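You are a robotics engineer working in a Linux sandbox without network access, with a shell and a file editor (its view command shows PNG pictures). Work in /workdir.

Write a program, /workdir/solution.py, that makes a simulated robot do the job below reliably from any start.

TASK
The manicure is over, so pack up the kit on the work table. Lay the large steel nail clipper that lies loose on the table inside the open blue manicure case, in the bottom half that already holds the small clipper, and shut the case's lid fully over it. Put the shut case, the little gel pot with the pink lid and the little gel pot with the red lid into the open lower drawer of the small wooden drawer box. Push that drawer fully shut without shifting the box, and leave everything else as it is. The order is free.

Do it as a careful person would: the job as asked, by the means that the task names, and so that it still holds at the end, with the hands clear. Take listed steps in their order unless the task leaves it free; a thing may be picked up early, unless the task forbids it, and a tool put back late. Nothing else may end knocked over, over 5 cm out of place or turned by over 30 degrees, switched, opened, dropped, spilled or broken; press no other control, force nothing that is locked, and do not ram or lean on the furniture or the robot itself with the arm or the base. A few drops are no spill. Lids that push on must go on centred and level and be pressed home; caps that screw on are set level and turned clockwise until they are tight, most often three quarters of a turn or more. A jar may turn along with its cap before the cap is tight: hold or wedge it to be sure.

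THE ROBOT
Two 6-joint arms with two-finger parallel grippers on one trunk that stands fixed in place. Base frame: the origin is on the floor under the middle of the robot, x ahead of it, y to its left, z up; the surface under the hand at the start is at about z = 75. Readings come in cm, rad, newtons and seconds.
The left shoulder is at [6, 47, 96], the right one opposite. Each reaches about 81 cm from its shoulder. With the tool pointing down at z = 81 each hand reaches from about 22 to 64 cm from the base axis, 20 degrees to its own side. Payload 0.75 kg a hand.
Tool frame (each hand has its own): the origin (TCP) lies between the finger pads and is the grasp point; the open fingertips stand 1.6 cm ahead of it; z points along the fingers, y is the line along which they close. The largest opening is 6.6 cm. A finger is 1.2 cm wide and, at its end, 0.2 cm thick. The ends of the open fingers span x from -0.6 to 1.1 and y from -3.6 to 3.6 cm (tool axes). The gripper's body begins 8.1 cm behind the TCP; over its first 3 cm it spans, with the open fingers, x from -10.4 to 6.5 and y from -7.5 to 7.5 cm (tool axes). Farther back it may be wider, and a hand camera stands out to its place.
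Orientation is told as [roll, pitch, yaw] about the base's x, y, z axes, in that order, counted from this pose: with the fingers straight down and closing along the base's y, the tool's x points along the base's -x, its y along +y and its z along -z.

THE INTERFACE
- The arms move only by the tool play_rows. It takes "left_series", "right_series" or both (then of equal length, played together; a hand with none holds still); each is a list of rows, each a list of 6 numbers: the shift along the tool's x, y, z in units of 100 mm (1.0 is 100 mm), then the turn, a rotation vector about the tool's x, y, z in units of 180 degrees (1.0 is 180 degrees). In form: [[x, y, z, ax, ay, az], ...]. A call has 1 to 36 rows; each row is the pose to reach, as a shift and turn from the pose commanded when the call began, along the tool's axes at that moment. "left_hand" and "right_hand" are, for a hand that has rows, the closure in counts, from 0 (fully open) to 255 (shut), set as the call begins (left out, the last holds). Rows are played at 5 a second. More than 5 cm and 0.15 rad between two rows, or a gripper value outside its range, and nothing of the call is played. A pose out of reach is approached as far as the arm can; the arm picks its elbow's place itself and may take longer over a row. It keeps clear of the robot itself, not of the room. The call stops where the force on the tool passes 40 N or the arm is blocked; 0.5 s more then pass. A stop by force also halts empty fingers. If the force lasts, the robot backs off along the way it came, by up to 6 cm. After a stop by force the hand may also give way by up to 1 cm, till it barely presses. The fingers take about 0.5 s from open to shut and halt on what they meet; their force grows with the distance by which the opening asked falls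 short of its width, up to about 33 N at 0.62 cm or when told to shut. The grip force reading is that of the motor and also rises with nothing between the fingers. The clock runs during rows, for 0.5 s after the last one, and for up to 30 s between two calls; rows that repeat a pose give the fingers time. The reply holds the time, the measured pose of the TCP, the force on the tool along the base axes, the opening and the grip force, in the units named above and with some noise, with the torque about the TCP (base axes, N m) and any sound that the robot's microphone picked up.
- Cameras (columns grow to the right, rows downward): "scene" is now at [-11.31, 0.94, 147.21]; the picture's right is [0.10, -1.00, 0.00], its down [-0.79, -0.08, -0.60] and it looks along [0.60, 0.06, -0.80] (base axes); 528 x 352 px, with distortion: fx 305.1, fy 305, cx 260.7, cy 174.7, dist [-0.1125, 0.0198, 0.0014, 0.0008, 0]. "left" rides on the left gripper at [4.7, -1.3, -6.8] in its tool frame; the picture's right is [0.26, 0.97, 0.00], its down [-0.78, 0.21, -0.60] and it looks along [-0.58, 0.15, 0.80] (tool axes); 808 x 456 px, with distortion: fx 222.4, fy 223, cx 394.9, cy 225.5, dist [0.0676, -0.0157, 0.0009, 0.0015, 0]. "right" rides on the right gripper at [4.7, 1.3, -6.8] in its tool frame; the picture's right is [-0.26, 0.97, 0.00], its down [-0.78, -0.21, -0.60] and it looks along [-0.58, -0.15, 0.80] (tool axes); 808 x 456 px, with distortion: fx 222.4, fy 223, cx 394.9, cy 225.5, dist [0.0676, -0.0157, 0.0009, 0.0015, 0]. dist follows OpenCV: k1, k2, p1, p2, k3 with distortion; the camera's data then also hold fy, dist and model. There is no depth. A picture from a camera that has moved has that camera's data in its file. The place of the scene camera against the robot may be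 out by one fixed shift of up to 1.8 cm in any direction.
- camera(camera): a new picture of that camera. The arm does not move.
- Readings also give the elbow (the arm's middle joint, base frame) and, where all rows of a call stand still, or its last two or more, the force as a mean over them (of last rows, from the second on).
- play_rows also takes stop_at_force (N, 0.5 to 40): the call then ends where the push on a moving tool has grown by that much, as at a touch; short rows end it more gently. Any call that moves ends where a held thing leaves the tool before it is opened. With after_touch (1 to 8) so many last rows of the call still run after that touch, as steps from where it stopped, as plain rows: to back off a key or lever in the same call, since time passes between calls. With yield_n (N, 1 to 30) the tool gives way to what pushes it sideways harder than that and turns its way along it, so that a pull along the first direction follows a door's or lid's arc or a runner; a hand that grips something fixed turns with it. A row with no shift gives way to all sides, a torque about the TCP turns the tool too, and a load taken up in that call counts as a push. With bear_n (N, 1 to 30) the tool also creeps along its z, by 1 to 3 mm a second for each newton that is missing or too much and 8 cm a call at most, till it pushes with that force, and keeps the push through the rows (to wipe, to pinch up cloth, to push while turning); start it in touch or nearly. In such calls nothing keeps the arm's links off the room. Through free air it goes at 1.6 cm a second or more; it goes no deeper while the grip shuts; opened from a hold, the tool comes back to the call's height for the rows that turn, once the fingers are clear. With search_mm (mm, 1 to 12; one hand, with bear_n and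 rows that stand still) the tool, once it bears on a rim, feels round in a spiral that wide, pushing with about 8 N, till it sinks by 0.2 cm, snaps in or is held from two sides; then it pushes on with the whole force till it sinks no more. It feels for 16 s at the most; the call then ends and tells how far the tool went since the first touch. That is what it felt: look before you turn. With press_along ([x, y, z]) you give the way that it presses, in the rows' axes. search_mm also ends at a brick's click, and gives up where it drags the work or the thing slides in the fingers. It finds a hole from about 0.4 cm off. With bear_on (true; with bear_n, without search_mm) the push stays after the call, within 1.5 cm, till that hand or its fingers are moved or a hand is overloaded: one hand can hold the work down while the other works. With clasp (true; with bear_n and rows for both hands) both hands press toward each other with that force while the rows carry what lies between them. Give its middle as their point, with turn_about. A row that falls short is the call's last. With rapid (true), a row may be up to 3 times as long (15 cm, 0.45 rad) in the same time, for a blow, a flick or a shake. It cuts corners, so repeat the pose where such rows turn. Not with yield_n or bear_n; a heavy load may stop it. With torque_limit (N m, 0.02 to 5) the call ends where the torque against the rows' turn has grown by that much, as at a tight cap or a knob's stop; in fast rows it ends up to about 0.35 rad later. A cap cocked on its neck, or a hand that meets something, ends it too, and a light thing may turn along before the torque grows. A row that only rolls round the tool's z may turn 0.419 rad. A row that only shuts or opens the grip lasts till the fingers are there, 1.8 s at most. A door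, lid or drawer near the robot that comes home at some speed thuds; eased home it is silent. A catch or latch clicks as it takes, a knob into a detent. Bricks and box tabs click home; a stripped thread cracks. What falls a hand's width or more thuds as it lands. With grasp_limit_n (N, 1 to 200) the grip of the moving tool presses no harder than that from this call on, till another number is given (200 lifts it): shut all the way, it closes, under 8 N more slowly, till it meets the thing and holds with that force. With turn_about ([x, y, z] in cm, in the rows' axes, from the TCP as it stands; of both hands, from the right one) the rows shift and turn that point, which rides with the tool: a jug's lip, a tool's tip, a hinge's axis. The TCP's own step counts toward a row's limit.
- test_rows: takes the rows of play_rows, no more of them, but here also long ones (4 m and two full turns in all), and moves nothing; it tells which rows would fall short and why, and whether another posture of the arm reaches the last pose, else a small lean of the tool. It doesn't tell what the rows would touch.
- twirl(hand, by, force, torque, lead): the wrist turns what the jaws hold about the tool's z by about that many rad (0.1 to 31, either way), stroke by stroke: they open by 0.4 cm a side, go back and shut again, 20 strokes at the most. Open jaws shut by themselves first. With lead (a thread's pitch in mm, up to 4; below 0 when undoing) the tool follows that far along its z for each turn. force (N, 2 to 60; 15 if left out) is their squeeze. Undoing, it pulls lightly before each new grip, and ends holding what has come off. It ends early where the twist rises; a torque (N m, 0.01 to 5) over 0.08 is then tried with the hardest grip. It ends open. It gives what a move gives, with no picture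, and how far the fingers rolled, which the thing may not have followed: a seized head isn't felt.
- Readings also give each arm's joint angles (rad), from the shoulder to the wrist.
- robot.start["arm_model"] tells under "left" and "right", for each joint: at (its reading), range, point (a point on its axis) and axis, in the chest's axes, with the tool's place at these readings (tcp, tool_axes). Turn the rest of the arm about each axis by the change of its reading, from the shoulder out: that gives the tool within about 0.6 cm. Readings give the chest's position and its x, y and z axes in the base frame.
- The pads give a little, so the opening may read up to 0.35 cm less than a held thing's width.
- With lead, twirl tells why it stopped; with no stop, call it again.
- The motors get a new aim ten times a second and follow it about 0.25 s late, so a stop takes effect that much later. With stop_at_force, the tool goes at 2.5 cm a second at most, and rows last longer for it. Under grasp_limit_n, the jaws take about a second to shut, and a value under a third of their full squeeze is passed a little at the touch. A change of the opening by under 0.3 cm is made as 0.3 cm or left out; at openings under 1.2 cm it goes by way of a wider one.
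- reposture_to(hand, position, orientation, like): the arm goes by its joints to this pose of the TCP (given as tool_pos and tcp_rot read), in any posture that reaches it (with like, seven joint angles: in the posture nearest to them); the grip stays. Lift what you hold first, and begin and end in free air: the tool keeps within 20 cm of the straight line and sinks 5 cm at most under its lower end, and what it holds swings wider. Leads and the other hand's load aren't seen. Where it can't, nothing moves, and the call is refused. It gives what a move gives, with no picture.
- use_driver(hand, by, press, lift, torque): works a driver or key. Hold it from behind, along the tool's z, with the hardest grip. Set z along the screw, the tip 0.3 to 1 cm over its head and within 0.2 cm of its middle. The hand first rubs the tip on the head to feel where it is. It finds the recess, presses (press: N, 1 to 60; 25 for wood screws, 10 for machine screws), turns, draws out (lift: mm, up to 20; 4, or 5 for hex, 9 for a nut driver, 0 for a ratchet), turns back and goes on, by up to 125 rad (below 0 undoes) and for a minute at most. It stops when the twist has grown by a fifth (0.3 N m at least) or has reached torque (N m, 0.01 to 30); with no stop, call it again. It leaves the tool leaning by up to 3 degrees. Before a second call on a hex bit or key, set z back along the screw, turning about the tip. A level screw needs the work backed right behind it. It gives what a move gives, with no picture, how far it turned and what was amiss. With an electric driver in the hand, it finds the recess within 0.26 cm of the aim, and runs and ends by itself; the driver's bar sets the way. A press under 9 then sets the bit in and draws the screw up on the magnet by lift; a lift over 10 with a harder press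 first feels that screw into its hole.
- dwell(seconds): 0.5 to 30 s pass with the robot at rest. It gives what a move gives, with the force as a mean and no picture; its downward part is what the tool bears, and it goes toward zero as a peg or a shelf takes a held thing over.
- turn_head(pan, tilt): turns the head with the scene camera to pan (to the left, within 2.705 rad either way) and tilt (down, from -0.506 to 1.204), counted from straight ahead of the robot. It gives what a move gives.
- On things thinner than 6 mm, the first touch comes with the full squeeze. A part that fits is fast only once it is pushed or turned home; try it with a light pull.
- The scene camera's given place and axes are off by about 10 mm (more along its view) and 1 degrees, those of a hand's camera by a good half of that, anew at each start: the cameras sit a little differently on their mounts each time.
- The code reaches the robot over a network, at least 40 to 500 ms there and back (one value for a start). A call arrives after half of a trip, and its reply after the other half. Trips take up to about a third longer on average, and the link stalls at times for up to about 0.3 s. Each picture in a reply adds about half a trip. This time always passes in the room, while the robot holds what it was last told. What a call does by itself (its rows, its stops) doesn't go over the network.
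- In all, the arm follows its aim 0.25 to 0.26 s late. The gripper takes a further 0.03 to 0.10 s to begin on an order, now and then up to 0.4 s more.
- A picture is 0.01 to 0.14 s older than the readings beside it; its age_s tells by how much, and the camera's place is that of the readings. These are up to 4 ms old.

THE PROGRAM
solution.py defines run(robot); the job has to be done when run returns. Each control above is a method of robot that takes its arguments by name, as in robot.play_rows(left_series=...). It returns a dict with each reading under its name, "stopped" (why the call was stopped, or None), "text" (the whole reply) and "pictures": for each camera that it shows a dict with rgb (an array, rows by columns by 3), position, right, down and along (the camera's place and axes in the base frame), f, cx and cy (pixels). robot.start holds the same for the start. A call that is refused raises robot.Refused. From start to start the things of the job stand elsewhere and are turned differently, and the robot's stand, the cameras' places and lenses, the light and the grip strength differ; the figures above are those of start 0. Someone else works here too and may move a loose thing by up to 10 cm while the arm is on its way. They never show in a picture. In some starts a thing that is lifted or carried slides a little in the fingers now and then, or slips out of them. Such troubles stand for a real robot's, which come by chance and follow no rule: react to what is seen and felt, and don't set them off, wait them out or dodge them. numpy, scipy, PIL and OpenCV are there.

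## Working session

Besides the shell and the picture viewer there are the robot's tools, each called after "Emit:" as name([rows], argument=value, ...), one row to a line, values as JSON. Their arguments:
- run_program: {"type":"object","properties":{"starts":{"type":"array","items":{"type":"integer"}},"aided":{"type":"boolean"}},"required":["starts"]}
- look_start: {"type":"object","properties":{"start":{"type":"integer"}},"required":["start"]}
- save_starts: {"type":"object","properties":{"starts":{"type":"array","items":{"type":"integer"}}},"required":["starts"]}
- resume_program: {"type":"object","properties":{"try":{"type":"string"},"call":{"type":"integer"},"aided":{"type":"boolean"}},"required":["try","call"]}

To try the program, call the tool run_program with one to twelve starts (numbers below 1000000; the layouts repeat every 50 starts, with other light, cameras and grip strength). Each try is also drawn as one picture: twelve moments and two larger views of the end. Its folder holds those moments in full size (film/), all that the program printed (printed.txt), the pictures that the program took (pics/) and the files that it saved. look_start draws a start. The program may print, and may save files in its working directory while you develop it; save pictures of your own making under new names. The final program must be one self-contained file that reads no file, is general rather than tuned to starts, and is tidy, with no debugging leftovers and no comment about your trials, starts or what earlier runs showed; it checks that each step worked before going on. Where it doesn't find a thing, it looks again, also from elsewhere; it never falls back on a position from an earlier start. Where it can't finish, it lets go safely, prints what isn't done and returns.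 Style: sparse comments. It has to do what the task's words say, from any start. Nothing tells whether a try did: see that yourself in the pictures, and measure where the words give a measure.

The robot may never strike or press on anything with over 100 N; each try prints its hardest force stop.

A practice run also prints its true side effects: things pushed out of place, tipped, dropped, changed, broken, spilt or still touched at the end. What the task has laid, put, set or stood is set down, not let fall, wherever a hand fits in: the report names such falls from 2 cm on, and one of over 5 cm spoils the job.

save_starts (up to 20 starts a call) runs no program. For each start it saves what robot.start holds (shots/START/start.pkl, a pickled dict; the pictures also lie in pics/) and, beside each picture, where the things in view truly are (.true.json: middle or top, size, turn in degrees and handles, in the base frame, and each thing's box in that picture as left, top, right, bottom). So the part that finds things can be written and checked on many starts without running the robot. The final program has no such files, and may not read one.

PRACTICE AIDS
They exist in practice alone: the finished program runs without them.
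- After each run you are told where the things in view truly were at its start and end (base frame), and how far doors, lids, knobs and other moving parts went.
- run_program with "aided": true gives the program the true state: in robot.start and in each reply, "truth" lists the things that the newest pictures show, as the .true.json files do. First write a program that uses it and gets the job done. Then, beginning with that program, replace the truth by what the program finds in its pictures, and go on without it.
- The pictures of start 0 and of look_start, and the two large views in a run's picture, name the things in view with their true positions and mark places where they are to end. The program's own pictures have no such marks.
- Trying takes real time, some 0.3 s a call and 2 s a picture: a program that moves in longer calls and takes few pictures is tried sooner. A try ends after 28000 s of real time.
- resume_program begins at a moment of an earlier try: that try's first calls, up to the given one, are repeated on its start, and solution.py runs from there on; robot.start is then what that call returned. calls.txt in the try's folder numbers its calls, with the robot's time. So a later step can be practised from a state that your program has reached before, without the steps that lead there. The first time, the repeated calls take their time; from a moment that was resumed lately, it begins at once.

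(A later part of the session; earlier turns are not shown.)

Emit:
run_program(starts=[215,220,224,231,246,244,208,204,240,235,227,212])

```text
start 215: the program ran to its end; ended at 391 s after 202 calls; force stops 0; side effects: none; picture: runs/030_start215/film.png
truly, at the start (base frame, cm): manicure case middle [44.4, 0.7, 75.6], turned 174.0 degrees; blue manicure case lid middle [44.0, -3.3, 79.1], turned to 93.1 degrees (shut 0.0, open 180.0); inside of the drawer box lower drawer top [44.8, 15.0, 76.6], turned -90.0 degrees; pink gel pot middle [37.0, 37.0, 76.0], turned -90.0 degrees; red gel pot middle [27.0, 35.0, 76.0], turned -90.0 degrees; drawer box lower drawer middle [44.5, 15.0, 77.8], slid to 14.0 (shut 0.0, open 14.5); blue set pusher elastic middle [44.2, -3.3, 81.0], slid to -0.0 (shut 0.0, open 0.6); blue set ear pick elastic middle [44.2, -3.2, 80.0], slid to -0.0 (shut 0.0, open 0.6); blue set tweezers elastic middle [44.2, -3.1, 78.8], slid to -0.0 (shut 0.0, open 0.6); drawer box upper drawer middle [58.5, 15.0, 84.4], slid to 0.0 (shut 0.0, open 14.5); pink gel pot lid middle [37.0, 37.0, 76.9], turned -90.0 degrees; red gel pot lid middle [27.0, 35.0, 76.9], turned -90.0 degrees; blue set file elastic middle [44.2, -3.0, 77.5], slid to -0.0 (shut 0.0, open 0.6); blue set small nail clipper lever middle [45.3, -0.7, 75.8], turned to -0.0 degrees (shut 0.0, open 174.0); blue set small nail clipper jaw middle [45.4, -0.7, 75.6], turned to -0.0 degrees (shut 0.0, open 2.0); blue set small clipper elastic middle [45.7, -0.7, 75.7], slid to 0.24 (shut 0.0, open 0.6)
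truly, at the end (base frame, cm): drawer box lower drawer middle [58.5, 15.0, 77.8], slid to 0.0 (shut 0.0, open 14.5); gold ring middle [46.0, 40.7, 75.2], turned -90.0 degrees; gel brush middle [47.3, -45.0, 75.4], turned -86.0 degrees; silver ring middle [47.1, 38.1, 75.2], turned -90.0 degrees; lid middle [54.5, 37.5, 79.8], turned -70.0 degrees; dial middle [56.0, -45.0, 79.8], turned to 0.0 degrees (shut 0.0, open 355.0); practice nail on a white stand middle [40.0, -63.0, 76.6], turned -90.0 degrees; night light switch middle [33.6, -70.0, 81.4], turned to -10.0 degrees (shut -10.0, open 10.0); body butter jar middle [54.5, 37.5, 77.5], turned -70.0 degrees; soak bowl middle [52.5, 51.5, 78.4], turned -90.0 degrees; kitchen timer middle [56.0, -45.0, 76.7], turned -90.0 degrees; blue gel pot lid middle [56.5, -34.9, 76.9], turned -76.0 degrees; night light middle [33.2, -70.0, 77.3], turned -90.0 degrees; blue gel pot middle [56.5, -34.9, 76.0], turned -76.0 degrees; practice nail on a black stand middle [40.0, -68.0, 76.6], turned -90.0 degrees; trinket dish middle [51.0, -61.5, 76.2], turned -90.0 degrees
truly, parts that move: blue manicure case lid turns from 0 (shut) to 180 (open) degrees: 93.1 at the start, -0 to 93.1 on the way, 1 at the end; drawer box lower drawer slides from 0 (shut) to 145 (open) mm: 140 at the start, -0 to 140 on the way, 0 at the end; blue set pusher elastic slides from 0 (shut) to 6 (open) mm: -0 at the start, -0 to -0 on the way, -0 at the end; blue set ear pick elastic slides from 0 (shut) to 6 (open) mm: -0 at the start, -0 to -0 on the way, -0 at the end; blue set tweezers elastic slides from 0 (shut) to 6 (open) mm: -0 at the start, -0 to -0 on the way, -0 at the end; drawer box upper drawer slides from 0 (shut) to 145 (open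) mm: 0 at the start, 0 to 0 on the way, 0 at the end; blue set file elastic slides from 0 (shut) to 6 (open) mm: -0 at the start, -0 to -0 on the way, -0 at the end; blue set small nail clipper lever turns from 0 (shut) to 174 (open) degrees: -0 at the start, -0 to -0 on the way, -0 at the end
Trying again: the left arm was stopped: stopped in row 7 (left hand): the held thing left the tool; the commanded pose is now the measured one.

start 220: the program ran to its end; ended at 343 s after 183 calls; force stops 0; side effects: none; picture: runs/030_start220/film.png
truly, at the start (base frame, cm): large nail clipper middle [36.4, -37.9, 75.1], turned -177.0 degrees; manicure case middle [43.7, -2.9, 75.7], turned 151.0 degrees; blue manicure case lid middle [41.7, -6.5, 79.1], turned to 92.3 degrees (shut 0.0, open 180.0); inside of the drawer box lower drawer top [44.8, 15.0, 76.6], turned -90.0 degrees; pink gel pot middle [37.0, 37.0, 76.0], turned -90.0 degrees; red gel pot middle [27.0, 35.0, 76.0], turned -90.0 degrees; drawer box lower drawer middle [44.5, 15.0, 77.8], slid to 14.0 (shut 0.0, open 14.5); blue set pusher elastic middle [41.9, -6.6, 81.0], slid to -0.0 (shut 0.0, open 0.6); blue set ear pick elastic middle [41.9, -6.5, 79.9], slid to -0.0 (shut 0.0, open 0.6); blue set tweezers elastic middle [42.0, -6.4, 78.8], slid to -0.0 (shut 0.0, open 0.6); pink gel pot lid middle [37.0, 37.0, 76.9], turned -90.0 degrees; blue set file elastic middle [42.1, -6.3, 77.5], slid to -0.0 (shut 0.0, open 0.6); drawer box upper drawer middle [58.5, 15.0, 84.4], slid to 0.0 (shut 0.0, open 14.5); red gel pot lid middle [27.0, 35.0, 76.9], turned -90.0 degrees; blue set small nail clipper lever middle [44.0, -4.5, 75.8], turned to -0.0 degrees (shut 0.0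, open 174.0); blue set small nail clipper jaw middle [44.0, -4.6, 75.7], turned to -0.0 degrees (shut 0.0, open 2.0)
truly, at the end (base frame, cm): drawer box lower drawer middle [58.5, 15.0, 77.8], slid to 0.0 (shut 0.0, open 14.5); gold ring middle [46.0, 40.7, 75.2], turned -90.0 degrees; gel brush middle [47.3, -45.1, 75.4], turned -86.0 degrees; silver ring middle [47.1, 38.1, 75.2], turned -90.0 degrees; lid middle [54.5, 37.5, 79.8], turned -70.0 degrees; dial middle [56.0, -45.0, 79.8], turned to 0.0 degrees (shut 0.0, open 355.0); practice nail on a white stand middle [40.0, -63.0, 76.6], turned -90.0 degrees; night light switch middle [33.6, -70.0, 81.4], turned to -10.0 degrees (shut -10.0, open 10.0); body butter jar middle [54.5, 37.5, 77.5], turned -70.0 degrees; soak bowl middle [52.5, 51.5, 78.4], turned -90.0 degrees; kitchen timer middle [56.0, -45.0, 76.7], turned -90.0 degrees; blue gel pot lid middle [56.5, -34.9, 76.9], turned -76.0 degrees; night light middle [33.2, -70.0, 77.3], turned -90.0 degrees; blue gel pot middle [56.5, -34.9, 76.0], turned -76.0 degrees; practice nail on a black stand middle [40.0, -68.0, 76.6], turned -90.0 degrees; trinket dish middle [51.0, -61.5, 76.2], turned -90.0 degrees
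truly, parts that move: blue manicure case lid turns from 0 (shut) to 180 (open) degrees: 92.3 at the start, 0.3 to 94.3 on the way, 1 at the end; drawer box lower drawer slides from 0 (shut) to 145 (open) mm: 140 at the start, -0 to 140 on the way, 0 at the end; blue set pusher elastic slides from 0 (shut) to 6 (open) mm: -0 at the start, -0 to -0 on the way, -0 at the end; blue set ear pick elastic slides from 0 (shut) to 6 (open) mm: -0 at the start, -0 to -0 on the way, -0 at the end; blue set tweezers elastic slides from 0 (shut) to 6 (open) mm: -0 at the start, -0 to -0 on the way, -0 at the end; blue set file elastic slides from 0 (shut) to 6 (open) mm: -0 at the start, -0 to -0 on the way, -0 at the end; drawer box upper drawer slides from 0 (shut) to 145 (open) mm: 0 at the start, 0 to 0 on the way, 0 at the end; blue set small nail clipper lever turns from 0 (shut) to 174 (open) degrees: -0 at the start, -0 to -0 on the way, -0 at the end

start 224: the program ran to its end; ended at 339 s after 188 calls; force stops 0; side effects: none; picture: runs/030_start224/film.png
truly, at the start (base frame, cm): manicure case middle [48.4, -5.8, 75.7], turned -49.0 degrees; blue manicure case lid middle [51.5, -3.0, 79.1], turned to 92.3 degrees (shut 0.0, open 180.0); inside of the drawer box lower drawer top [49.8, 15.0, 76.6], turned -90.0 degrees; pink gel pot middle [42.0, 37.0, 76.0], turned -90.0 degrees; red gel pot middle [32.0, 35.0, 76.0], turned -90.0 degrees; drawer box lower drawer middle [49.5, 15.0, 77.8], slid to 14.0 (shut 0.0, open 14.5); pink gel pot lid middle [42.0, 37.0, 76.9], turned -90.0 degrees; lid middle [59.5, 37.5, 79.8], turned -70.0 degrees; silver ring middle [52.1, 38.1, 75.2], turned -90.0 degrees; gold ring middle [51.0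, 40.7, 75.2], turned -90.0 degrees; body butter jar middle [59.5, 37.5, 77.5], turned -70.0 degrees; blue set pusher elastic middle [51.3, -2.9, 81.0], slid to -0.0 (shut 0.0, open 0.6); red gel pot lid middle [32.0, 35.0, 76.9], turned -90.0 degrees; blue case clasp button middle [46.0, -7.9, 76.2], slid to -0.0 (shut 0.0, open 0.2); blue set ear pick elastic middle [51.2, -3.0, 79.9], slid to -0.0 (shut 0.0, open 0.6); blue set large clipper elastic middle [46.3, -5.6, 75.6], slid to -0.0 (shut 0.0, open 0.6)
truly, at the end (base frame, cm): drawer box lower drawer middle [63.5, 15.0, 77.8], slid to 0.0 (shut 0.0, open 14.5); gel brush middle [52.3, -45.0, 75.4], turned -86.0 degrees; gold ring middle [51.0, 40.7, 75.2], turned -90.0 degrees; silver ring middle [52.1, 38.1, 75.2], turned -90.0 degrees; night light switch middle [38.6, -70.0, 81.4], turned to -10.0 degrees (shut -10.0, open 10.0); practice nail on a white stand middle [45.0, -63.0, 76.6], turned -90.0 degrees; night light middle [38.2, -70.0, 77.3], turned -90.0 degrees; lid middle [59.5, 37.5, 79.8], turned -70.0 degrees; dial middle [61.0, -45.0, 79.8], turned to 0.0 degrees (shut 0.0, open 355.0); body butter jar middle [59.5, 37.5, 77.5], turned -70.0 degrees; practice nail on a black stand middle [45.0, -68.0, 76.6], turned -90.0 degrees; soak bowl middle [57.5, 51.5, 78.4], turned -90.0 degrees; kitchen timer middle [61.0, -45.0, 76.7], turned -90.0 degrees; blue gel pot lid middle [61.5, -34.9, 76.9], turned -76.0 degrees; blue gel pot middle [61.5, -34.9, 76.0], turned -76.0 degrees; trinket dish middle [56.0, -61.5, 76.2], turned -90.0 degrees
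truly, parts that move: blue manicure case lid turns from 0 (shut) to 180 (open) degrees: 92.3 at the start, -0 to 93 on the way, 1 at the end; drawer box lower drawer slides from 0 (shut) to 145 (open) mm: 140 at the start, -0 to 140 on the way, 0 at the end; blue set pusher elastic slides from 0 (shut) to 6 (open) mm: -0 at the start, -0 to -0 on the way, -0 at the end; blue case clasp button slides from 0 (shut) to 2 (open) mm: -0 at the start, -0 to -0 on the way, -0 at the end; blue set ear pick elastic slides from 0 (shut) to 6 (open) mm: -0 at the start, -0 to -0 on the way, -0 at the end; blue set large clipper elastic slides from 0 (shut) to 6 (open) mm: -0 at the start, -0 to 2.1 on the way, 2 at the end; blue set tweezers elastic slides from 0 (shut) to 6 (open) mm: -0 at the start, -0 to -0 on the way, -0 at the end; blue set spare elastic slides from 0 (shut) to 6 (open) mm: -0 at the start, -0 to -0 on the way, -0 at the end

start 231: the program ran to its end; ended at 325 s after 199 calls; force stops 0; side effects: none; picture: runs/030_start231/film.png
truly, at the start (base frame, cm): manicure case middle [53.2, -6.0, 75.7], turned 124.0 degrees; blue manicure case lid middle [49.7, -8.3, 79.1], turned to 92.3 degrees (shut 0.0, open 180.0); inside of the drawer box lower drawer top [49.8, 20.0, 76.6], turned -90.0 degrees; pink gel pot middle [42.0, 42.0, 76.0], turned -90.0 degrees; red gel pot middle [32.0, 40.0, 76.0], turned -90.0 degrees; drawer box lower drawer middle [49.5, 20.0, 77.8], slid to 14.0 (shut 0.0, open 14.5); blue set tweezers elastic middle [50.0, -8.3, 78.8], slid to -0.0 (shut 0.0, open 0.6); red gel pot lid middle [32.0, 40.0, 76.9], turned -90.0 degrees; blue set small nail clipper lever middle [52.7, -7.5, 75.8],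 turned to -0.0 degrees (shut 0.0, open 174.0); blue set small nail clipper jaw middle [52.7, -7.6, 75.7], turned to -0.0 degrees (shut 0.0, open 2.0); blue set small clipper elastic middle [52.9, -7.9, 75.7], slid to 0.24 (shut 0.0, open 0.6); pink gel pot lid middle [42.0, 42.0, 76.9], turned -90.0 degrees; small nail clipper middle [53.0, -8.0, 75.5], turned 124.0 degrees; blue set spare elastic middle [54.0, -7.2, 75.5], slid to -0.0 (shut 0.0, open 0.6); blue set large clipper elastic middle [55.2, -6.4, 75.6], slid to -0.0 (shut 0.0, open 0.6); blue case clasp button middle [55.8, -4.2, 76.2], slid to -0.0 (shut 0.0, open 0.2)
truly, at the end (base frame, cm): drawer box lower drawer middle [63.5, 20.0, 77.8], slid to 0.01 (shut 0.0, open 14.5); night light switch middle [38.6, -65.0, 81.4], turned to -10.0 degrees (shut -10.0, open 10.0); practice nail on a white stand middle [45.0, -58.0, 76.6], turned -90.0 degrees; night light middle [38.2, -65.0, 77.3], turned -90.0 degrees; gel brush middle [52.3, -40.0, 75.4], turned -86.0 degrees; gold ring middle [51.0, 45.7, 75.2], turned -90.0 degrees; silver ring middle [52.1, 43.1, 75.2], turned -90.0 degrees; practice nail on a black stand middle [45.0, -63.0, 76.6], turned -90.0 degrees; lid middle [59.5, 42.5, 79.8], turned -70.0 degrees; dial middle [61.0, -40.0, 79.8], turned to 0.0 degrees (shut 0.0, open 355.0); trinket dish middle [56.0, -56.5, 76.2], turned -90.0 degrees; lid middle [56.0, -70.0, 96.0], turned -90.0 degrees; practice nail on a green stand middle [45.0, -68.0, 76.6], turned -90.0 degrees; body butter jar middle [59.5, 42.5, 77.5], turned -70.0 degrees; kitchen timer middle [61.0, -40.0, 76.7], turned -90.0 degrees; soak bowl middle [57.5, 56.5, 78.4], turned -90.0 degrees
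truly, parts that move: blue manicure case lid turns from 0 (shut) to 180 (open) degrees: 92.3 at the start, -0 to 92.3 on the way, 1 at the end; drawer box lower drawer slides from 0 (shut) to 145 (open) mm: 140 at the start, 0.1 to 140 on the way, 0.1 at the end; blue set tweezers elastic slides from 0 (shut) to 6 (open) mm: -0 at the start, -0 to -0 on the way, -0 at the end; blue set small nail clipper lever turns from 0 (shut) to 174 (open) degrees: -0 at the start, -0 to -0 on the way, -0 at the end; blue set small nail clipper jaw turns from 0 (shut) to 2 (open) degrees: -0 at the start, -0 to -0 on the way, -0 at the end; blue set small clipper elastic slides from 0 (shut) to 6 (open) mm: 2.4 at the start, 2.4 to 2.4 on the way, 2.4 at the end; blue set spare elastic slides from 0 (shut) to 6 (open) mm: -0 at the start, -0 to -0 on the way, -0 at the end; blue set large clipper elastic slides from 0 (shut) to 6 (open) mm: -0 at the start, -0 to 2.1 on the way, 2 at the end

start 246: the program ran to its end; ended at 281 s after 166 calls; force stops 0; side effects: none; picture: runs/030_start246/film.png
truly, at the start (base frame, cm): manicure case middle [42.5, -24.4, 75.7], turned 15.0 degrees; blue manicure case lid middle [41.4, -20.4, 79.1], turned to 92.3 degrees (shut 0.0, open 180.0); inside of the drawer box lower drawer top [39.8, 15.0, 76.6], turned -90.0 degrees; pink gel pot middle [32.0, 37.0, 76.0], turned -90.0 degrees; red gel pot middle [22.0, 35.0, 76.0], turned -90.0 degrees; drawer box lower drawer middle [39.5, 15.0, 77.8], slid to 14.0 (shut 0.0, open 14.5); blue set small nail clipper lever middle [41.2, -23.4, 75.8], turned to -0.0 degrees (shut 0.0, open 174.0); blue set small clipper elastic middle [40.7, -23.5, 75.7], slid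 to 0.24 (shut 0.0, open 0.6); blue set small nail clipper jaw middle [41.1, -23.4, 75.7], turned to -0.0 degrees (shut 0.0, open 2.0); small nail clipper middle [40.6, -23.6, 75.5], turned 15.0 degrees; drawer box upper drawer middle [53.5, 15.0, 84.4], slid to 0.0 (shut 0.0, open 14.5); blue set spare elastic middle [41.1, -24.8, 75.5], slid to -0.0 (shut 0.0, open 0.6); blue set large clipper elastic middle [41.4, -26.1, 75.6], slid to -0.0 (shut 0.0, open 0.6); blue case clasp button middle [43.3, -27.5, 76.2], slid to -0.0 (shut 0.0, open 0.2); blue set large nail clipper lever middle [23.7, -17.3, 75.4], turned to -0.0 degrees (shut 0.0, open 174.0); small drawer box middle [56.0, 15.0, 82.1], turned -90.0 degrees
truly, at the end (base frame, cm): drawer box lower drawer middle [53.5, 15.0, 77.8], slid to 0.0 (shut 0.0, open 14.5); gold ring middle [41.0, 40.7, 75.2], turned -90.0 degrees; gel brush middle [42.3, -45.1, 75.4], turned -86.0 degrees; silver ring middle [42.1, 38.1, 75.2], turned -90.0 degrees; lid middle [49.5, 37.5, 79.8], turned -70.0 degrees; dial middle [51.0, -45.0, 79.8], turned to 0.0 degrees (shut 0.0, open 355.0); body butter jar middle [49.5, 37.5, 77.5], turned -70.0 degrees; kitchen timer middle [51.0, -45.0, 76.7], turned -90.0 degrees; soak bowl middle [47.5, 51.5, 78.4], turned -90.0 degrees; practice nail on a white stand middle [35.0, -63.0, 76.6], turned -90.0 degrees; blue gel pot lid middle [51.5, -34.9, 76.9], turned -76.0 degrees; blue gel pot middle [51.5, -34.9, 76.0], turned -76.0 degrees; night light switch middle [28.6, -70.0, 81.4], turned to -10.0 degrees (shut -10.0, open 10.0); brush pot middle [54.5, -53.5, 79.9], turned -90.0 degrees; trinket dish middle [46.0, -61.5, 76.2], turned -90.0 degrees; night light middle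 [28.2, -70.0, 77.3], turned -90.0 degrees
truly, parts that move: blue manicure case lid turns from 0 (shut) to 180 (open) degrees: 92.3 at the start, 0.6 to 95.5 on the way, 1 at the end; drawer box lower drawer slides from 0 (shut) to 145 (open) mm: 140 at the start, -0 to 140 on the way, 0 at the end; blue set small nail clipper lever turns from 0 (shut) to 174 (open) degrees: -0 at the start, -0 to -0 on the way, -0 at the end; blue set small clipper elastic slides from 0 (shut) to 6 (open) mm: 2.4 at the start, 2.4 to 2.4 on the way, 2.4 at the end; blue set small nail clipper jaw turns from 0 (shut) to 2 (open) degrees: -0 at the start, -0 to -0 on the way, -0 at the end; drawer box upper drawer slides from 0 (shut) to 145 (open) mm: 0 at the start, 0 to 0 on the way, 0 at the end; blue set spare elastic slides from 0 (shut) to 6 (open) mm: -0 at the start, -0 to -0 on the way, -0 at the end; blue set large clipper elastic slides from 0 (shut) to 6 (open) mm: -0 at the start, -0 to 2.1 on the way, 2 at the end

start 244: the program ran to its end; ended at 353 s after 177 calls; force stops 0; side effects: none; picture: runs/030_start244/film.png
truly, at the start (base frame, cm): manicure case middle [40.2, -12.7, 75.7], turned 15.0 degrees; blue manicure case lid middle [39.1, -8.7, 79.1], turned to 92.3 degrees (shut 0.0, open 180.0); inside of the drawer box lower drawer top [59.8, 20.0, 76.6], turned -90.0 degrees; red gel pot middle [42.0, 40.0, 76.0], turned -90.0 degrees; drawer box lower drawer middle [59.5, 20.0, 77.8], slid to 14.0 (shut 0.0, open 14.5); blue set small nail clipper lever middle [38.9, -11.7, 75.8], turned to -0.0 degrees (shut 0.0, open 174.0); blue set small clipper elastic middle [38.5, -11.8, 75.7], slid to 0.24 (shut 0.0, open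 0.6); blue set small nail clipper jaw middle [38.8, -11.7, 75.7], turned to -0.0 degrees (shut 0.0, open 2.0); small nail clipper middle [38.3, -11.9, 75.5], turned 15.0 degrees; blue set spare elastic middle [38.8, -13.1, 75.5], slid to -0.0 (shut 0.0, open 0.6); blue set large clipper elastic middle [39.2, -14.5, 75.6], slid to -0.0 (shut 0.0, open 0.6); blue case clasp button middle [41.0, -15.8, 76.2], slid to -0.0 (shut 0.0, open 0.2); red gel pot lid middle [42.0, 40.0, 76.9], turned -90.0 degrees; pink gel pot lid middle [52.0, 42.0, 76.9], turned -90.0 degrees; silver ring middle [62.1, 43.1, 75.2], turned -90.0 degrees; gold ring middle [61.0, 45.7, 75.2], turned -90.0 degrees
truly, at the end (base frame, cm): drawer box lower drawer middle [73.5, 20.0, 77.8], slid to 0.0 (shut 0.0, open 14.5); night light middle [48.2, -65.0, 77.3], turned -90.0 degrees; practice nail on a white stand middle [55.0, -58.0, 76.6], turned -90.0 degrees; gel brush middle [62.3, -40.1, 75.4], turned -86.0 degrees; practice nail on a black stand middle [55.0, -63.0, 76.6], turned -90.0 degrees; gold ring middle [61.0, 45.7, 75.2], turned -90.0 degrees; silver ring middle [62.1, 43.1, 75.2], turned -90.0 degrees; practice nail on a green stand middle [55.0, -68.0, 76.6], turned -90.0 degrees
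truly, parts that move: blue manicure case lid turns from 0 (shut) to 180 (open) degrees: 92.3 at the start, 0 to 94.9 on the way, 1 at the end; drawer box lower drawer slides from 0 (shut) to 145 (open) mm: 140 at the start, -0 to 140 on the way, 0 at the end; blue set small nail clipper lever turns from 0 (shut) to 174 (open) degrees: -0 at the start, -0 to -0 on the way, -0 at the end; blue set small clipper elastic slides from 0 (shut) to 6 (open) mm: 2.4 at the start, 2.4 to 2.4 on the way, 2.4 at the end; blue set small nail clipper jaw turns from 0 (shut) to 2 (open) degrees: -0 at the start, -0 to -0 on the way, -0 at the end; blue set spare elastic slides from 0 (shut) to 6 (open) mm: -0 at the start, -0 to -0 on the way, -0 at the end; blue set large clipper elastic slides from 0 (shut) to 6 (open) mm: -0 at the start, -0 to 2.1 on the way, 2 at the end; blue case clasp button slides from 0 (shut) to 2 (open) mm: -0 at the start, -0 to -0 on the way, -0 at the end

start 208: the program ran to its end; ended at 313 s after 175 calls; force stops 0; side effects: none; picture: runs/030_start208/film.png
truly, at the start (base frame, cm): large nail clipper middle [42.0, -29.0, 75.1], turned -52.0 degrees; manicure case middle [38.9, -14.5, 75.7], turned 74.0 degrees; blue manicure case lid middle [34.9, -13.3, 79.1], turned to 92.3 degrees (shut 0.0, open 180.0); inside of the drawer box lower drawer top [49.8, 20.0, 76.6], turned -90.0 degrees; pink gel pot middle [42.0, 42.0, 76.0], turned -90.0 degrees; red gel pot middle [32.0, 40.0, 76.0], turned -90.0 degrees; drawer box lower drawer middle [49.5, 20.0, 77.8], slid to 14.0 (shut 0.0, open 14.5); blue case clasp button middle [42.0, -15.4, 76.2], slid to -0.0 (shut 0.0, open 0.2); blue set small nail clipper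 lever middle [37.3, -15.1, 75.8], turned to -0.0 degrees (shut 0.0, open 174.0); blue set small nail clipper jaw middle [37.3, -15.2, 75.7], turned to -0.0 degrees (shut 0.0, open 2.0); blue set large clipper elastic middle [39.8, -16.3, 75.6], slid to -0.0 (shut 0.0, open 0.6); blue set small clipper elastic middle [37.2, -15.5, 75.7], slid to 0.24 (shut 0.0, open 0.6); blue set spare elastic middle [38.5, -15.9, 75.5], slid to -0.0 (shut 0.0, open 0.6); small nail clipper middle [37.2, -15.7, 75.5], turned 74.0 degrees; blue set large nail clipper lever middle [42.4, -29.5, 75.4], turned to -0.0 degrees (shut 0.0, open 174.0); blue set large nail clipper jaw middle [42.3, -29.4, 75.3], turned to -0.0 degrees (shut 0.0, open 2.0)
truly, at the end (base frame, cm): drawer box lower drawer middle [63.5, 20.0, 77.8], slid to 0.0 (shut 0.0, open 14.5); practice nail on a white stand middle [45.0, -58.0, 76.6], turned -90.0 degrees; night light middle [38.2, -65.0, 77.3], turned -90.0 degrees; gel brush middle [52.3, -40.1, 75.4], turned -86.0 degrees; gold ring middle [51.0, 45.7, 75.2], turned -90.0 degrees; silver ring middle [52.1, 43.1, 75.2], turned -90.0 degrees; practice nail on a black stand middle [45.0, -63.0, 76.6], turned -90.0 degrees; lid middle [59.5, 42.5, 79.8], turned -70.0 degrees; dial middle [61.0, -40.0, 79.8], turned to 0.0 degrees (shut 0.0, open 355.0); trinket dish middle [56.0, -56.5, 76.2], turned -90.0 degrees; practice nail on a green stand middle [45.0, -68.0, 76.6], turned -90.0 degrees; body butter jar middle [59.5, 42.5, 77.5], turned -70.0 degrees; kitchen timer middle [61.0, -40.0, 76.7], turned -90.0 degrees; soak bowl middle [57.5, 56.5, 78.4], turned -90.0 degrees; blue gel pot lid middle [61.5, -29.9, 76.9], turned -76.0 degrees; brush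 pot middle [64.5, -48.5, 79.9], turned -90.0 degrees
truly, parts that move: blue manicure case lid turns from 0 (shut) to 180 (open) degrees: 92.3 at the start, -0 to 94.6 on the way, 1 at the end; drawer box lower drawer slides from 0 (shut) to 145 (open) mm: 140 at the start, -0 to 140 on the way, 0 at the end; blue case clasp button slides from 0 (shut) to 2 (open) mm: -0 at the start, -0 to -0 on the way, -0 at the end; blue set small nail clipper lever turns from 0 (shut) to 174 (open) degrees: -0 at the start, -0 to -0 on the way, -0 at the end; blue set small nail clipper jaw turns from 0 (shut) to 2 (open) degrees: -0 at the start, -0 to -0 on the way, -0 at the end; blue set large clipper elastic slides from 0 (shut) to 6 (open) mm: -0 at the start, -0 to 2.1 on the way, 2 at the end; blue set small clipper elastic slides from 0 (shut) to 6 (open) mm: 2.4 at the start, 2.4 to 2.4 on the way, 2.4 at the end; blue set spare elastic slides from 0 (shut) to 6 (open) mm: -0 at the start, -0 to -0 on the way, -0 at the end

start 204: the program ran to its end; ended at 338 s after 150 calls; force stops 0; side effects: none; picture: runs/030_start204/film.png
truly, at the start (base frame, cm): large nail clipper middle [37.7, -37.3, 75.1], turned 131.0 degrees; manicure case middle [27.2, -3.6, 75.7], turned 170.0 degrees; blue manicure case lid middle [26.5, -7.7, 79.1], turned to 92.3 degrees (shut 0.0, open 180.0); inside of the drawer box lower drawer top [44.8, 20.0, 76.6], turned -90.0 degrees; pink gel pot middle [37.0, 42.0, 76.0], turned -90.0 degrees; red gel pot middle [27.0, 40.0, 76.0], turned -90.0 degrees; drawer box lower drawer middle [44.5, 20.0, 77.8], slid to 14.0 (shut 0.0, open 14.5); drawer box upper drawer middle [58.5, 20.0, 84.4], slid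 to 0.0 (shut 0.0, open 14.5); pink gel pot lid middle [37.0, 42.0, 76.9], turned -90.0 degrees; lid middle [54.5, 42.5, 79.8], turned -70.0 degrees; red gel pot lid middle [27.0, 40.0, 76.9], turned -90.0 degrees; silver ring middle [47.1, 43.1, 75.2], turned -90.0 degrees; small drawer box middle [61.0, 20.0, 82.1], turned -90.0 degrees; body butter jar middle [54.5, 42.5, 77.5], turned -70.0 degrees; gold ring middle [46.0, 45.7, 75.2], turned -90.0 degrees; blue set tweezers elastic middle [26.8, -7.5, 78.8], slid to -0.0 (shut 0.0, open 0.6)
truly, at the end (base frame, cm): drawer box lower drawer middle [58.5, 20.0, 77.8], slid to 0.0 (shut 0.0, open 14.5); gel brush middle [47.3, -40.1, 75.4], turned -86.0 degrees; night light switch middle [33.6, -65.0, 81.4], turned to -10.0 degrees (shut -10.0, open 10.0); gold ring middle [46.0, 45.7, 75.2], turned -90.0 degrees; silver ring middle [47.1, 43.1, 75.2], turned -90.0 degrees; practice nail on a white stand middle [40.0, -58.0, 76.6], turned -90.0 degrees; night light middle [33.2, -65.0, 77.3], turned -90.0 degrees; lid middle [54.5, 42.5, 79.8], turned -70.0 degrees; dial middle [56.0, -40.0, 79.8], turned to 0.0 degrees (shut 0.0, open 355.0); practice nail on a black stand middle [40.0, -63.0, 76.6], turned -90.0 degrees; body butter jar middle [54.5, 42.5, 77.5], turned -70.0 degrees; kitchen timer middle [56.0, -40.0, 76.7], turned -90.0 degrees; trinket dish middle [51.0, -56.5, 76.2], turned -90.0 degrees; lid middle [51.0, -70.0, 96.0], turned -90.0 degrees; soak bowl middle [52.5, 56.5, 78.4], turned -90.0 degrees; brush pot middle [59.5, -48.5, 79.9], turned -90.0 degrees
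truly, parts that move: blue manicure case lid turns from 0 (shut) to 180 (open) degrees: 92.3 at the start, -0 to 93.4 on the way, 1 at the end; drawer box lower drawer slides from 0 (shut) to 145 (open) mm: 140 at the start, 0 to 140 on the way, 0 at the end; drawer box upper drawer slides from 0 (shut) to 145 (open) mm: 0 at the start, 0 to 0 on the way, 0 at the end; blue set tweezers elastic slides from 0 (shut) to 6 (open) mm: -0 at the start, -0 to -0 on the way, -0 at the end; blue set file elastic slides from 0 (shut) to 6 (open) mm: -0 at the start, -0 to -0 on the way, -0 at the end; blue case clasp button slides from 0 (shut) to 2 (open) mm: -0 at the start, -0 to -0 on the way, -0 at the end; blue set large clipper elastic slides from 0 (shut) to 6 (open) mm: -0 at the start, -0 to 2.1 on the way, 2 at the end; blue set small nail clipper lever turns from 0 (shut) to 174 (open) degrees: -0 at the start, -0 to -0 on the way, -0 at the end

start 240: the program ran to its end; ended at 255 s after 144 calls; force stops 0; side effects: none; picture: runs/030_start240/film.png
truly, at the start (base frame, cm): large nail clipper middle [42.9, -41.7, 75.1], turned -170.0 degrees; manicure case middle [37.8, -8.5, 75.7], turned -60.0 degrees; blue manicure case lid middle [41.4, -6.4, 79.1], turned to 92.3 degrees (shut 0.0, open 180.0); inside of the drawer box lower drawer top [49.8, 15.0, 76.6], turned -90.0 degrees; pink gel pot middle [42.0, 37.0, 76.0], turned -90.0 degrees; red gel pot middle [32.0, 35.0, 76.0], turned -90.0 degrees; drawer box lower drawer middle [49.5, 15.0, 77.8], slid to 14.0 (shut 0.0, open 14.5); blue set pusher elastic middle [41.3, -6.2, 81.0], slid to -0.0 (shut 0.0, open 0.6); blue set ear pick elastic middle [41.2, -6.3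, 79.9], slid to -0.0 (shut 0.0, open 0.6); blue set tweezers elastic middle [41.1, -6.3, 78.8], slid to -0.0 (shut 0.0, open 0.6); blue set file elastic middle [41.0, -6.4, 77.5], slid to -0.0 (shut 0.0, open 0.6); blue case clasp button middle [35.0, -10.1, 76.2], slid to -0.0 (shut 0.0, open 0.2); blue set small nail clipper lever middle [38.4, -6.9, 75.8], turned to -0.0 degrees (shut 0.0, open 174.0); blue set small nail clipper jaw middle [38.4, -6.9, 75.7], turned to -0.0 degrees (shut 0.0, open 2.0); blue set large clipper elastic middle [35.9, -7.9, 75.6], slid to -0.0 (shut 0.0, open 0.6); blue set small clipper elastic middle [38.2, -6.6, 75.7], slid to 0.24 (shut 0.0, open 0.6)
truly, at the end (base frame, cm): drawer box lower drawer middle [63.5, 15.0, 77.8], slid to 0.02 (shut 0.0, open 14.5); gel brush middle [52.3, -45.1, 75.4], turned -86.0 degrees; gold ring middle [51.0, 40.7, 75.2], turned -90.0 degrees; silver ring middle [52.1, 38.1, 75.2], turned -90.0 degrees; night light switch middle [38.6, -70.0, 81.4], turned to -10.0 degrees (shut -10.0, open 10.0); practice nail on a white stand middle [45.0, -63.0, 76.6], turned -90.0 degrees; night light middle [38.2, -70.0, 77.3], turned -90.0 degrees; lid middle [59.5, 37.5, 79.8], turned -70.0 degrees; dial middle [61.0, -45.0, 79.8], turned to 0.0 degrees (shut 0.0, open 355.0); body butter jar middle [59.5, 37.5, 77.5], turned -70.0 degrees; soak bowl middle [57.5, 51.5, 78.4], turned -90.0 degrees; practice nail on a black stand middle [45.0, -68.0, 76.6], turned -90.0 degrees; kitchen timer middle [61.0, -45.0, 76.7], turned -90.0 degrees; blue gel pot lid middle [61.5, -34.9, 76.9], turned -76.0 degrees; blue gel pot middle [61.5, -34.9, 76.0], turned -76.0 degrees; trinket dish middle [56.0, -61.5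, 76.2], turned -90.0 degrees
truly, parts that move: blue manicure case lid turns from 0 (shut) to 180 (open) degrees: 92.3 at the start, 0.4 to 94.6 on the way, 1 at the end; drawer box lower drawer slides from 0 (shut) to 145 (open) mm: 140 at the start, 0.2 to 140 on the way, 0.2 at the end; blue set pusher elastic slides from 0 (shut) to 6 (open) mm: -0 at the start, -0 to -0 on the way, -0 at the end; blue set ear pick elastic slides from 0 (shut) to 6 (open) mm: -0 at the start, -0 to -0 on the way, -0 at the end; blue set tweezers elastic slides from 0 (shut) to 6 (open) mm: -0 at the start, -0 to -0 on the way, -0 at the end; blue set file elastic slides from 0 (shut) to 6 (open) mm: -0 at the start, -0 to -0 on the way, -0 at the end; blue case clasp button slides from 0 (shut) to 2 (open) mm: -0 at the start, -0 to -0 on the way, -0 at the end; blue set small nail clipper lever turns from 0 (shut) to 174 (open) degrees: -0 at the start, -0 to -0 on the way, -0 at the end

start 235: the program ran to its end; ended at 310 s after 180 calls; force stops 0; side effects: none; picture: runs/030_start235/film.png
truly, at the start (base frame, cm): manicure case middle [49.9, -9.9, 75.7], turned 169.0 degrees; blue manicure case lid middle [49.1, -14.0, 79.1], turned to 92.3 degrees (shut 0.0, open 180.0); inside of the drawer box lower drawer top [44.8, 20.0, 76.6], turned -90.0 degrees; pink gel pot middle [37.0, 42.0, 76.0], turned -90.0 degrees; red gel pot middle [27.0, 40.0, 76.0], turned -90.0 degrees; drawer box lower drawer middle [44.5, 20.0, 77.8], slid to 14.0 (shut 0.0, open 14.5); blue set pusher elastic middle [49.3, -14.1, 81.0], slid to -0.0 (shut 0.0, open 0.6); blue set ear pick elastic middle [49.3, -13.9, 79.9], slid to -0.0 (shut 0.0, open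 0.6); pink gel pot lid middle [37.0, 42.0, 76.9], turned -90.0 degrees; blue set tweezers elastic middle [49.3, -13.8, 78.8], slid to -0.0 (shut 0.0, open 0.6); red gel pot lid middle [27.0, 40.0, 76.9], turned -90.0 degrees; blue set file elastic middle [49.4, -13.7, 77.5], slid to -0.0 (shut 0.0, open 0.6); blue case clasp button middle [50.5, -6.8, 76.2], slid to -0.0 (shut 0.0, open 0.2); drawer box upper drawer middle [58.5, 20.0, 84.4], slid to 0.0 (shut 0.0, open 14.5); blue set small nail clipper lever middle [50.6, -11.4, 75.8], turned to -0.0 degrees (shut 0.0, open 174.0); blue set small nail clipper jaw middle [50.7, -11.4, 75.7], turned to -0.0 degrees (shut 0.0, open 2.0)
truly, at the end (base frame, cm): drawer box lower drawer middle [58.5, 20.0, 77.8], slid to 0.0 (shut 0.0, open 14.5); gel brush middle [47.3, -40.1, 75.4], turned -86.0 degrees; night light switch middle [33.6, -65.0, 81.4], turned to -10.0 degrees (shut -10.0, open 10.0); gold ring middle [46.0, 45.7, 75.2], turned -90.0 degrees; silver ring middle [47.1, 43.1, 75.2], turned -90.0 degrees; practice nail on a white stand middle [40.0, -58.0, 76.6], turned -90.0 degrees; night light middle [33.2, -65.0, 77.3], turned -90.0 degrees; lid middle [54.5, 42.5, 79.8], turned -70.0 degrees; dial middle [56.0, -40.0, 79.8], turned to 0.0 degrees (shut 0.0, open 355.0); practice nail on a black stand middle [40.0, -63.0, 76.6], turned -90.0 degrees; body butter jar middle [54.5, 42.5, 77.5], turned -70.0 degrees; kitchen timer middle [56.0, -40.0, 76.7], turned -90.0 degrees; trinket dish middle [51.0, -56.5, 76.2], turned -90.0 degrees; lid middle [51.0, -70.0, 96.0], turned -90.0 degrees; blue gel pot lid middle [56.5, -29.9, 76.9], turned -76.0 degrees; brush pot middle [59.5, -48.5, 79.9],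 turned -90.0 degrees
truly, parts that move: blue manicure case lid turns from 0 (shut) to 180 (open) degrees: 92.3 at the start, -0 to 94.3 on the way, 1 at the end; drawer box lower drawer slides from 0 (shut) to 145 (open) mm: 140 at the start, -0 to 140.7 on the way, 0 at the end; blue set pusher elastic slides from 0 (shut) to 6 (open) mm: -0 at the start, -0 to -0 on the way, -0 at the end; blue set ear pick elastic slides from 0 (shut) to 6 (open) mm: -0 at the start, -0 to -0 on the way, -0 at the end; blue set tweezers elastic slides from 0 (shut) to 6 (open) mm: -0 at the start, -0 to -0 on the way, -0 at the end; blue set file elastic slides from 0 (shut) to 6 (open) mm: -0 at the start, -0 to -0 on the way, -0 at the end; blue case clasp button slides from 0 (shut) to 2 (open) mm: -0 at the start, -0 to -0 on the way, -0 at the end; drawer box upper drawer slides from 0 (shut) to 145 (open) mm: 0 at the start, 0 to 0 on the way, 0 at the end

start 227: the program ran to its end; ended at 324 s after 196 calls; force stops 0; side effects: none; picture: runs/030_start227/film.png
truly, at the start (base frame, cm): large nail clipper middle [41.2, -26.1, 75.1], turned 146.0 degrees; manicure case middle [49.3, -4.3, 75.7], turned -178.0 degrees; blue manicure case lid middle [49.4, -8.4, 79.1], turned to 92.3 degrees (shut 0.0, open 180.0); inside of the drawer box lower drawer top [44.8, 15.0, 76.6], turned -90.0 degrees; pink gel pot middle [37.0, 37.0, 76.0], turned -90.0 degrees; red gel pot middle [27.0, 35.0, 76.0], turned -90.0 degrees; drawer box lower drawer middle [44.5, 15.0, 77.8], slid to 14.0 (shut 0.0, open 14.5); blue set pusher elastic middle [49.6, -8.4, 81.0], slid to -0.0 (shut 0.0, open 0.6); blue set ear pick elastic middle [49.6, -8.3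, 79.9], slid to -0.0 (shut 0.0, open 0.6); blue set tweezers elastic middle [49.6, -8.2, 78.8], slid to -0.0 (shut 0.0, open 0.6); blue set file elastic middle [49.6, -8.0, 77.5], slid to -0.0 (shut 0.0, open 0.6); drawer box upper drawer middle [58.5, 15.0, 84.4], slid to 0.0 (shut 0.0, open 14.5); blue set small nail clipper lever middle [50.3, -5.6, 75.8], turned to -0.0 degrees (shut 0.0, open 174.0); blue case clasp button middle [49.2, -1.1, 76.2], slid to -0.0 (shut 0.0, open 0.2); blue set small nail clipper jaw middle [50.4, -5.6, 75.7], turned to -0.0 degrees (shut 0.0, open 2.0); blue set small clipper elastic middle [50.8, -5.5, 75.7], slid to 0.24 (shut 0.0, open 0.6)
truly, at the end (base frame, cm): drawer box lower drawer middle [58.5, 15.0, 77.8], slid to 0.0 (shut 0.0, open 14.5); gold ring middle [46.0, 40.7, 75.2], turned -90.0 degrees; gel brush middle [47.3, -45.0, 75.4], turned -86.0 degrees; silver ring middle [47.1, 38.1, 75.2], turned -90.0 degrees; lid middle [54.5, 37.5, 79.8], turned -70.0 degrees; dial middle [56.0, -45.0, 79.8], turned to 0.0 degrees (shut 0.0, open 355.0); practice nail on a white stand middle [40.0, -63.0, 76.6], turned -90.0 degrees; night light switch middle [33.6, -70.0, 81.4], turned to -10.0 degrees (shut -10.0, open 10.0); body butter jar middle [54.5, 37.5, 77.5], turned -70.0 degrees; soak bowl middle [52.5, 51.5, 78.4], turned -90.0 degrees; kitchen timer middle [56.0, -45.0, 76.7], turned -90.0 degrees; blue gel pot lid middle [56.5, -34.9, 76.9], turned -76.0 degrees; night light middle [33.2, -70.0, 77.3], turned -90.0 degrees; blue gel pot middle [56.5, -34.9, 76.0], turned -76.0 degrees; practice nail on a black stand middle [40.0, -68.0, 76.6], turned -90.0 degrees; trinket dish middle [51.0, -61.5, 76.2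], turned -90.0 degrees
truly, parts that move: blue manicure case lid turns from 0 (shut) to 180 (open) degrees: 92.3 at the start, -0 to 92.3 on the way, 1 at the end; drawer box lower drawer slides from 0 (shut) to 145 (open) mm: 140 at the start, -0 to 141.6 on the way, 0 at the end; blue set pusher elastic slides from 0 (shut) to 6 (open) mm: -0 at the start, -0 to -0 on the way, -0 at the end; blue set ear pick elastic slides from 0 (shut) to 6 (open) mm: -0 at the start, -0 to -0 on the way, -0 at the end; blue set tweezers elastic slides from 0 (shut) to 6 (open) mm: -0 at the start, -0 to -0 on the way, -0 at the end; blue set file elastic slides from 0 (shut) to 6 (open) mm: -0 at the start, -0 to -0 on the way, -0 at the end; drawer box upper drawer slides from 0 (shut) to 145 (open) mm: 0 at the start, 0 to 0 on the way, 0 at the end; blue set small nail clipper lever turns from 0 (shut) to 174 (open) degrees: -0 at the start, -0 to -0 on the way, -0 at the end

start 212: the program ran to its end; ended at 284 s after 170 calls; force stops 0; side effects: none; picture: runs/030_start212/film.png
truly, at the start (base frame, cm): large nail clipper middle [34.5, -29.7, 75.1], turned -99.0 degrees; manicure case middle [51.6, -9.8, 75.7], turned 37.0 degrees; blue manicure case lid middle [49.1, -6.5, 79.1], turned to 92.3 degrees (shut 0.0, open 180.0); inside of the drawer box lower drawer top [49.8, 15.0, 76.6], turned -90.0 degrees; pink gel pot middle [42.0, 37.0, 76.0], turned -90.0 degrees; red gel pot middle [32.0, 35.0, 76.0], turned -90.0 degrees; drawer box lower drawer middle [49.5, 15.0, 77.8], slid to 14.0 (shut 0.0, open 14.5); blue set small clipper elastic middle [49.6, -9.6, 75.7], slid to 0.24 (shut 0.0, open 0.6); blue set small nail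 clipper lever middle [50.0, -9.4, 75.8], turned to -0.0 degrees (shut 0.0, open 174.0); blue set small nail clipper jaw middle [49.9, -9.4, 75.7], turned to -0.0 degrees (shut 0.0, open 2.0); small nail clipper middle [49.5, -9.7, 75.5], turned 37.0 degrees; blue set spare elastic middle [50.4, -10.7, 75.5], slid to -0.0 (shut 0.0, open 0.6); blue set large clipper elastic middle [51.3, -11.8, 75.6], slid to -0.0 (shut 0.0, open 0.6); blue case clasp button middle [53.5, -12.3, 76.2], slid to -0.0 (shut 0.0, open 0.2); blue set large nail clipper lever middle [34.4, -30.3, 75.4], turned to -0.0 degrees (shut 0.0, open 174.0); blue set large nail clipper jaw middle [34.4, -30.2, 75.3], turned to -0.0 degrees (shut 0.0, open 2.0)
truly, at the end (base frame, cm): drawer box lower drawer middle [63.5, 15.0, 77.8], slid to 0.0 (shut 0.0, open 14.5); gold ring middle [51.0, 40.7, 75.2], turned -90.0 degrees; gel brush middle [52.3, -45.1, 75.4], turned -86.0 degrees; silver ring middle [52.1, 38.1, 75.2], turned -90.0 degrees; practice nail on a white stand middle [45.0, -63.0, 76.6], turned -90.0 degrees; lid middle [59.5, 37.5, 79.8], turned -70.0 degrees; night light middle [38.2, -70.0, 77.3], turned -90.0 degrees; dial middle [61.0, -45.0, 79.8], turned to 0.0 degrees (shut 0.0, open 355.0); body butter jar middle [59.5, 37.5, 77.5], turned -70.0 degrees; soak bowl middle [57.5, 51.5, 78.4], turned -90.0 degrees; practice nail on a black stand middle [45.0, -68.0, 76.6], turned -90.0 degrees; kitchen timer middle [61.0, -45.0, 76.7], turned -90.0 degrees; blue gel pot lid middle [61.5, -34.9, 76.9], turned -76.0 degrees; blue gel pot middle [61.5, -34.9, 76.0], turned -76.0 degrees; trinket dish middle [56.0, -61.5, 76.2], turned -90.0 degrees; brush pot middle [64.5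, -53.5, 79.9], turned -90.0 degrees
truly, parts that move: blue manicure case lid turns from 0 (shut) to 180 (open) degrees: 92.3 at the start, -0 to 93.9 on the way, 1 at the end; drawer box lower drawer slides from 0 (shut) to 145 (open) mm: 140 at the start, -0 to 140 on the way, 0 at the end; blue set small clipper elastic slides from 0 (shut) to 6 (open) mm: 2.4 at the start, 2.4 to 2.4 on the way, 2.4 at the end; blue set small nail clipper lever turns from 0 (shut) to 174 (open) degrees: -0 at the start, -0 to -0 on the way, -0 at the end; blue set small nail clipper jaw turns from 0 (shut) to 2 (open) degrees: -0 at the start, -0 to -0 on the way, -0 at the end; blue set spare elastic slides from 0 (shut) to 6 (open) mm: -0 at the start, -0 to -0 on the way, -0 at the end; blue set large clipper elastic slides from 0 (shut) to 6 (open) mm: -0 at the start, -0 to 2.1 on the way, 2 at the end; blue case clasp button slides from 0 (shut) to 2 (open) mm: -0 at the start, -0 to -0 on the way, -0 at the end
```

```bash
cd /workdir; ls; ls runs | tail -15; cmp solution.py dev/final_a.py && echo same; ls runs/030_start215 runs/030_start215/pics | head -120; cat runs/030_start215/printed.txt
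```

```text
dev
pics
runs
shots
solution.py
start0
029_start145
029_start146
029_start147
030_start204
030_start208
030_start212
030_start215
030_start220
030_start224
030_start227
030_start231
030_start235
030_start240
030_start244
030_start246
same
runs/030_start215:
calls.txt
film
film.png
pics
printed.txt
solution.py

runs/030_start215/pics:
000_left.json
000_left.png
000_right.json
000_right.png
000_scene.json
000_scene.png
003_left.json
003_left.png
006_right.json
006_right.png
007_scene.json
007_scene.png
008_scene.json
008_scene.png
010_left.json
010_left.png
014_right.json
014_right.png
017_scene.json
017_scene.png
019_right.json
019_right.png
022_right.json
022_right.png
033_right.json
033_right.png
035_right.json
035_right.png
038_right.json
038_right.png
060_right.json
060_right.png
075_right.json
075_right.png
086_right.json
086_right.png
088_right.json
088_right.png
091_right.json
091_right.png
093_right.json
093_right.png
099_right.json
099_right.png
114_left.json
114_left.png
116_left.json
116_left.png
118_left.json
118_left.png
121_left.json
121_left.png
131_left.json
131_left.png
133_left.json
133_left.png
136_left.json
136_left.png
139_left.json
139_left.png
145_left.json
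145_left.png
157_left.json
157_left.png
159_left.json
159_left.png
162_left.json
162_left.png
164_left.json
164_left.png
171_left.json
171_left.png
184_left.json
184_left.png
186_left.json
186_left.png
189_left.json
189_left.png
195_left.json
195_left.png
210_left.json
210_left.png
224_left.json
224_left.png
236_left.json
236_left.png
Trying again: the left arm was stopped: stopped in row 7 (left hand): the held thing left the tool; the commanded pose is now the measured one.
```

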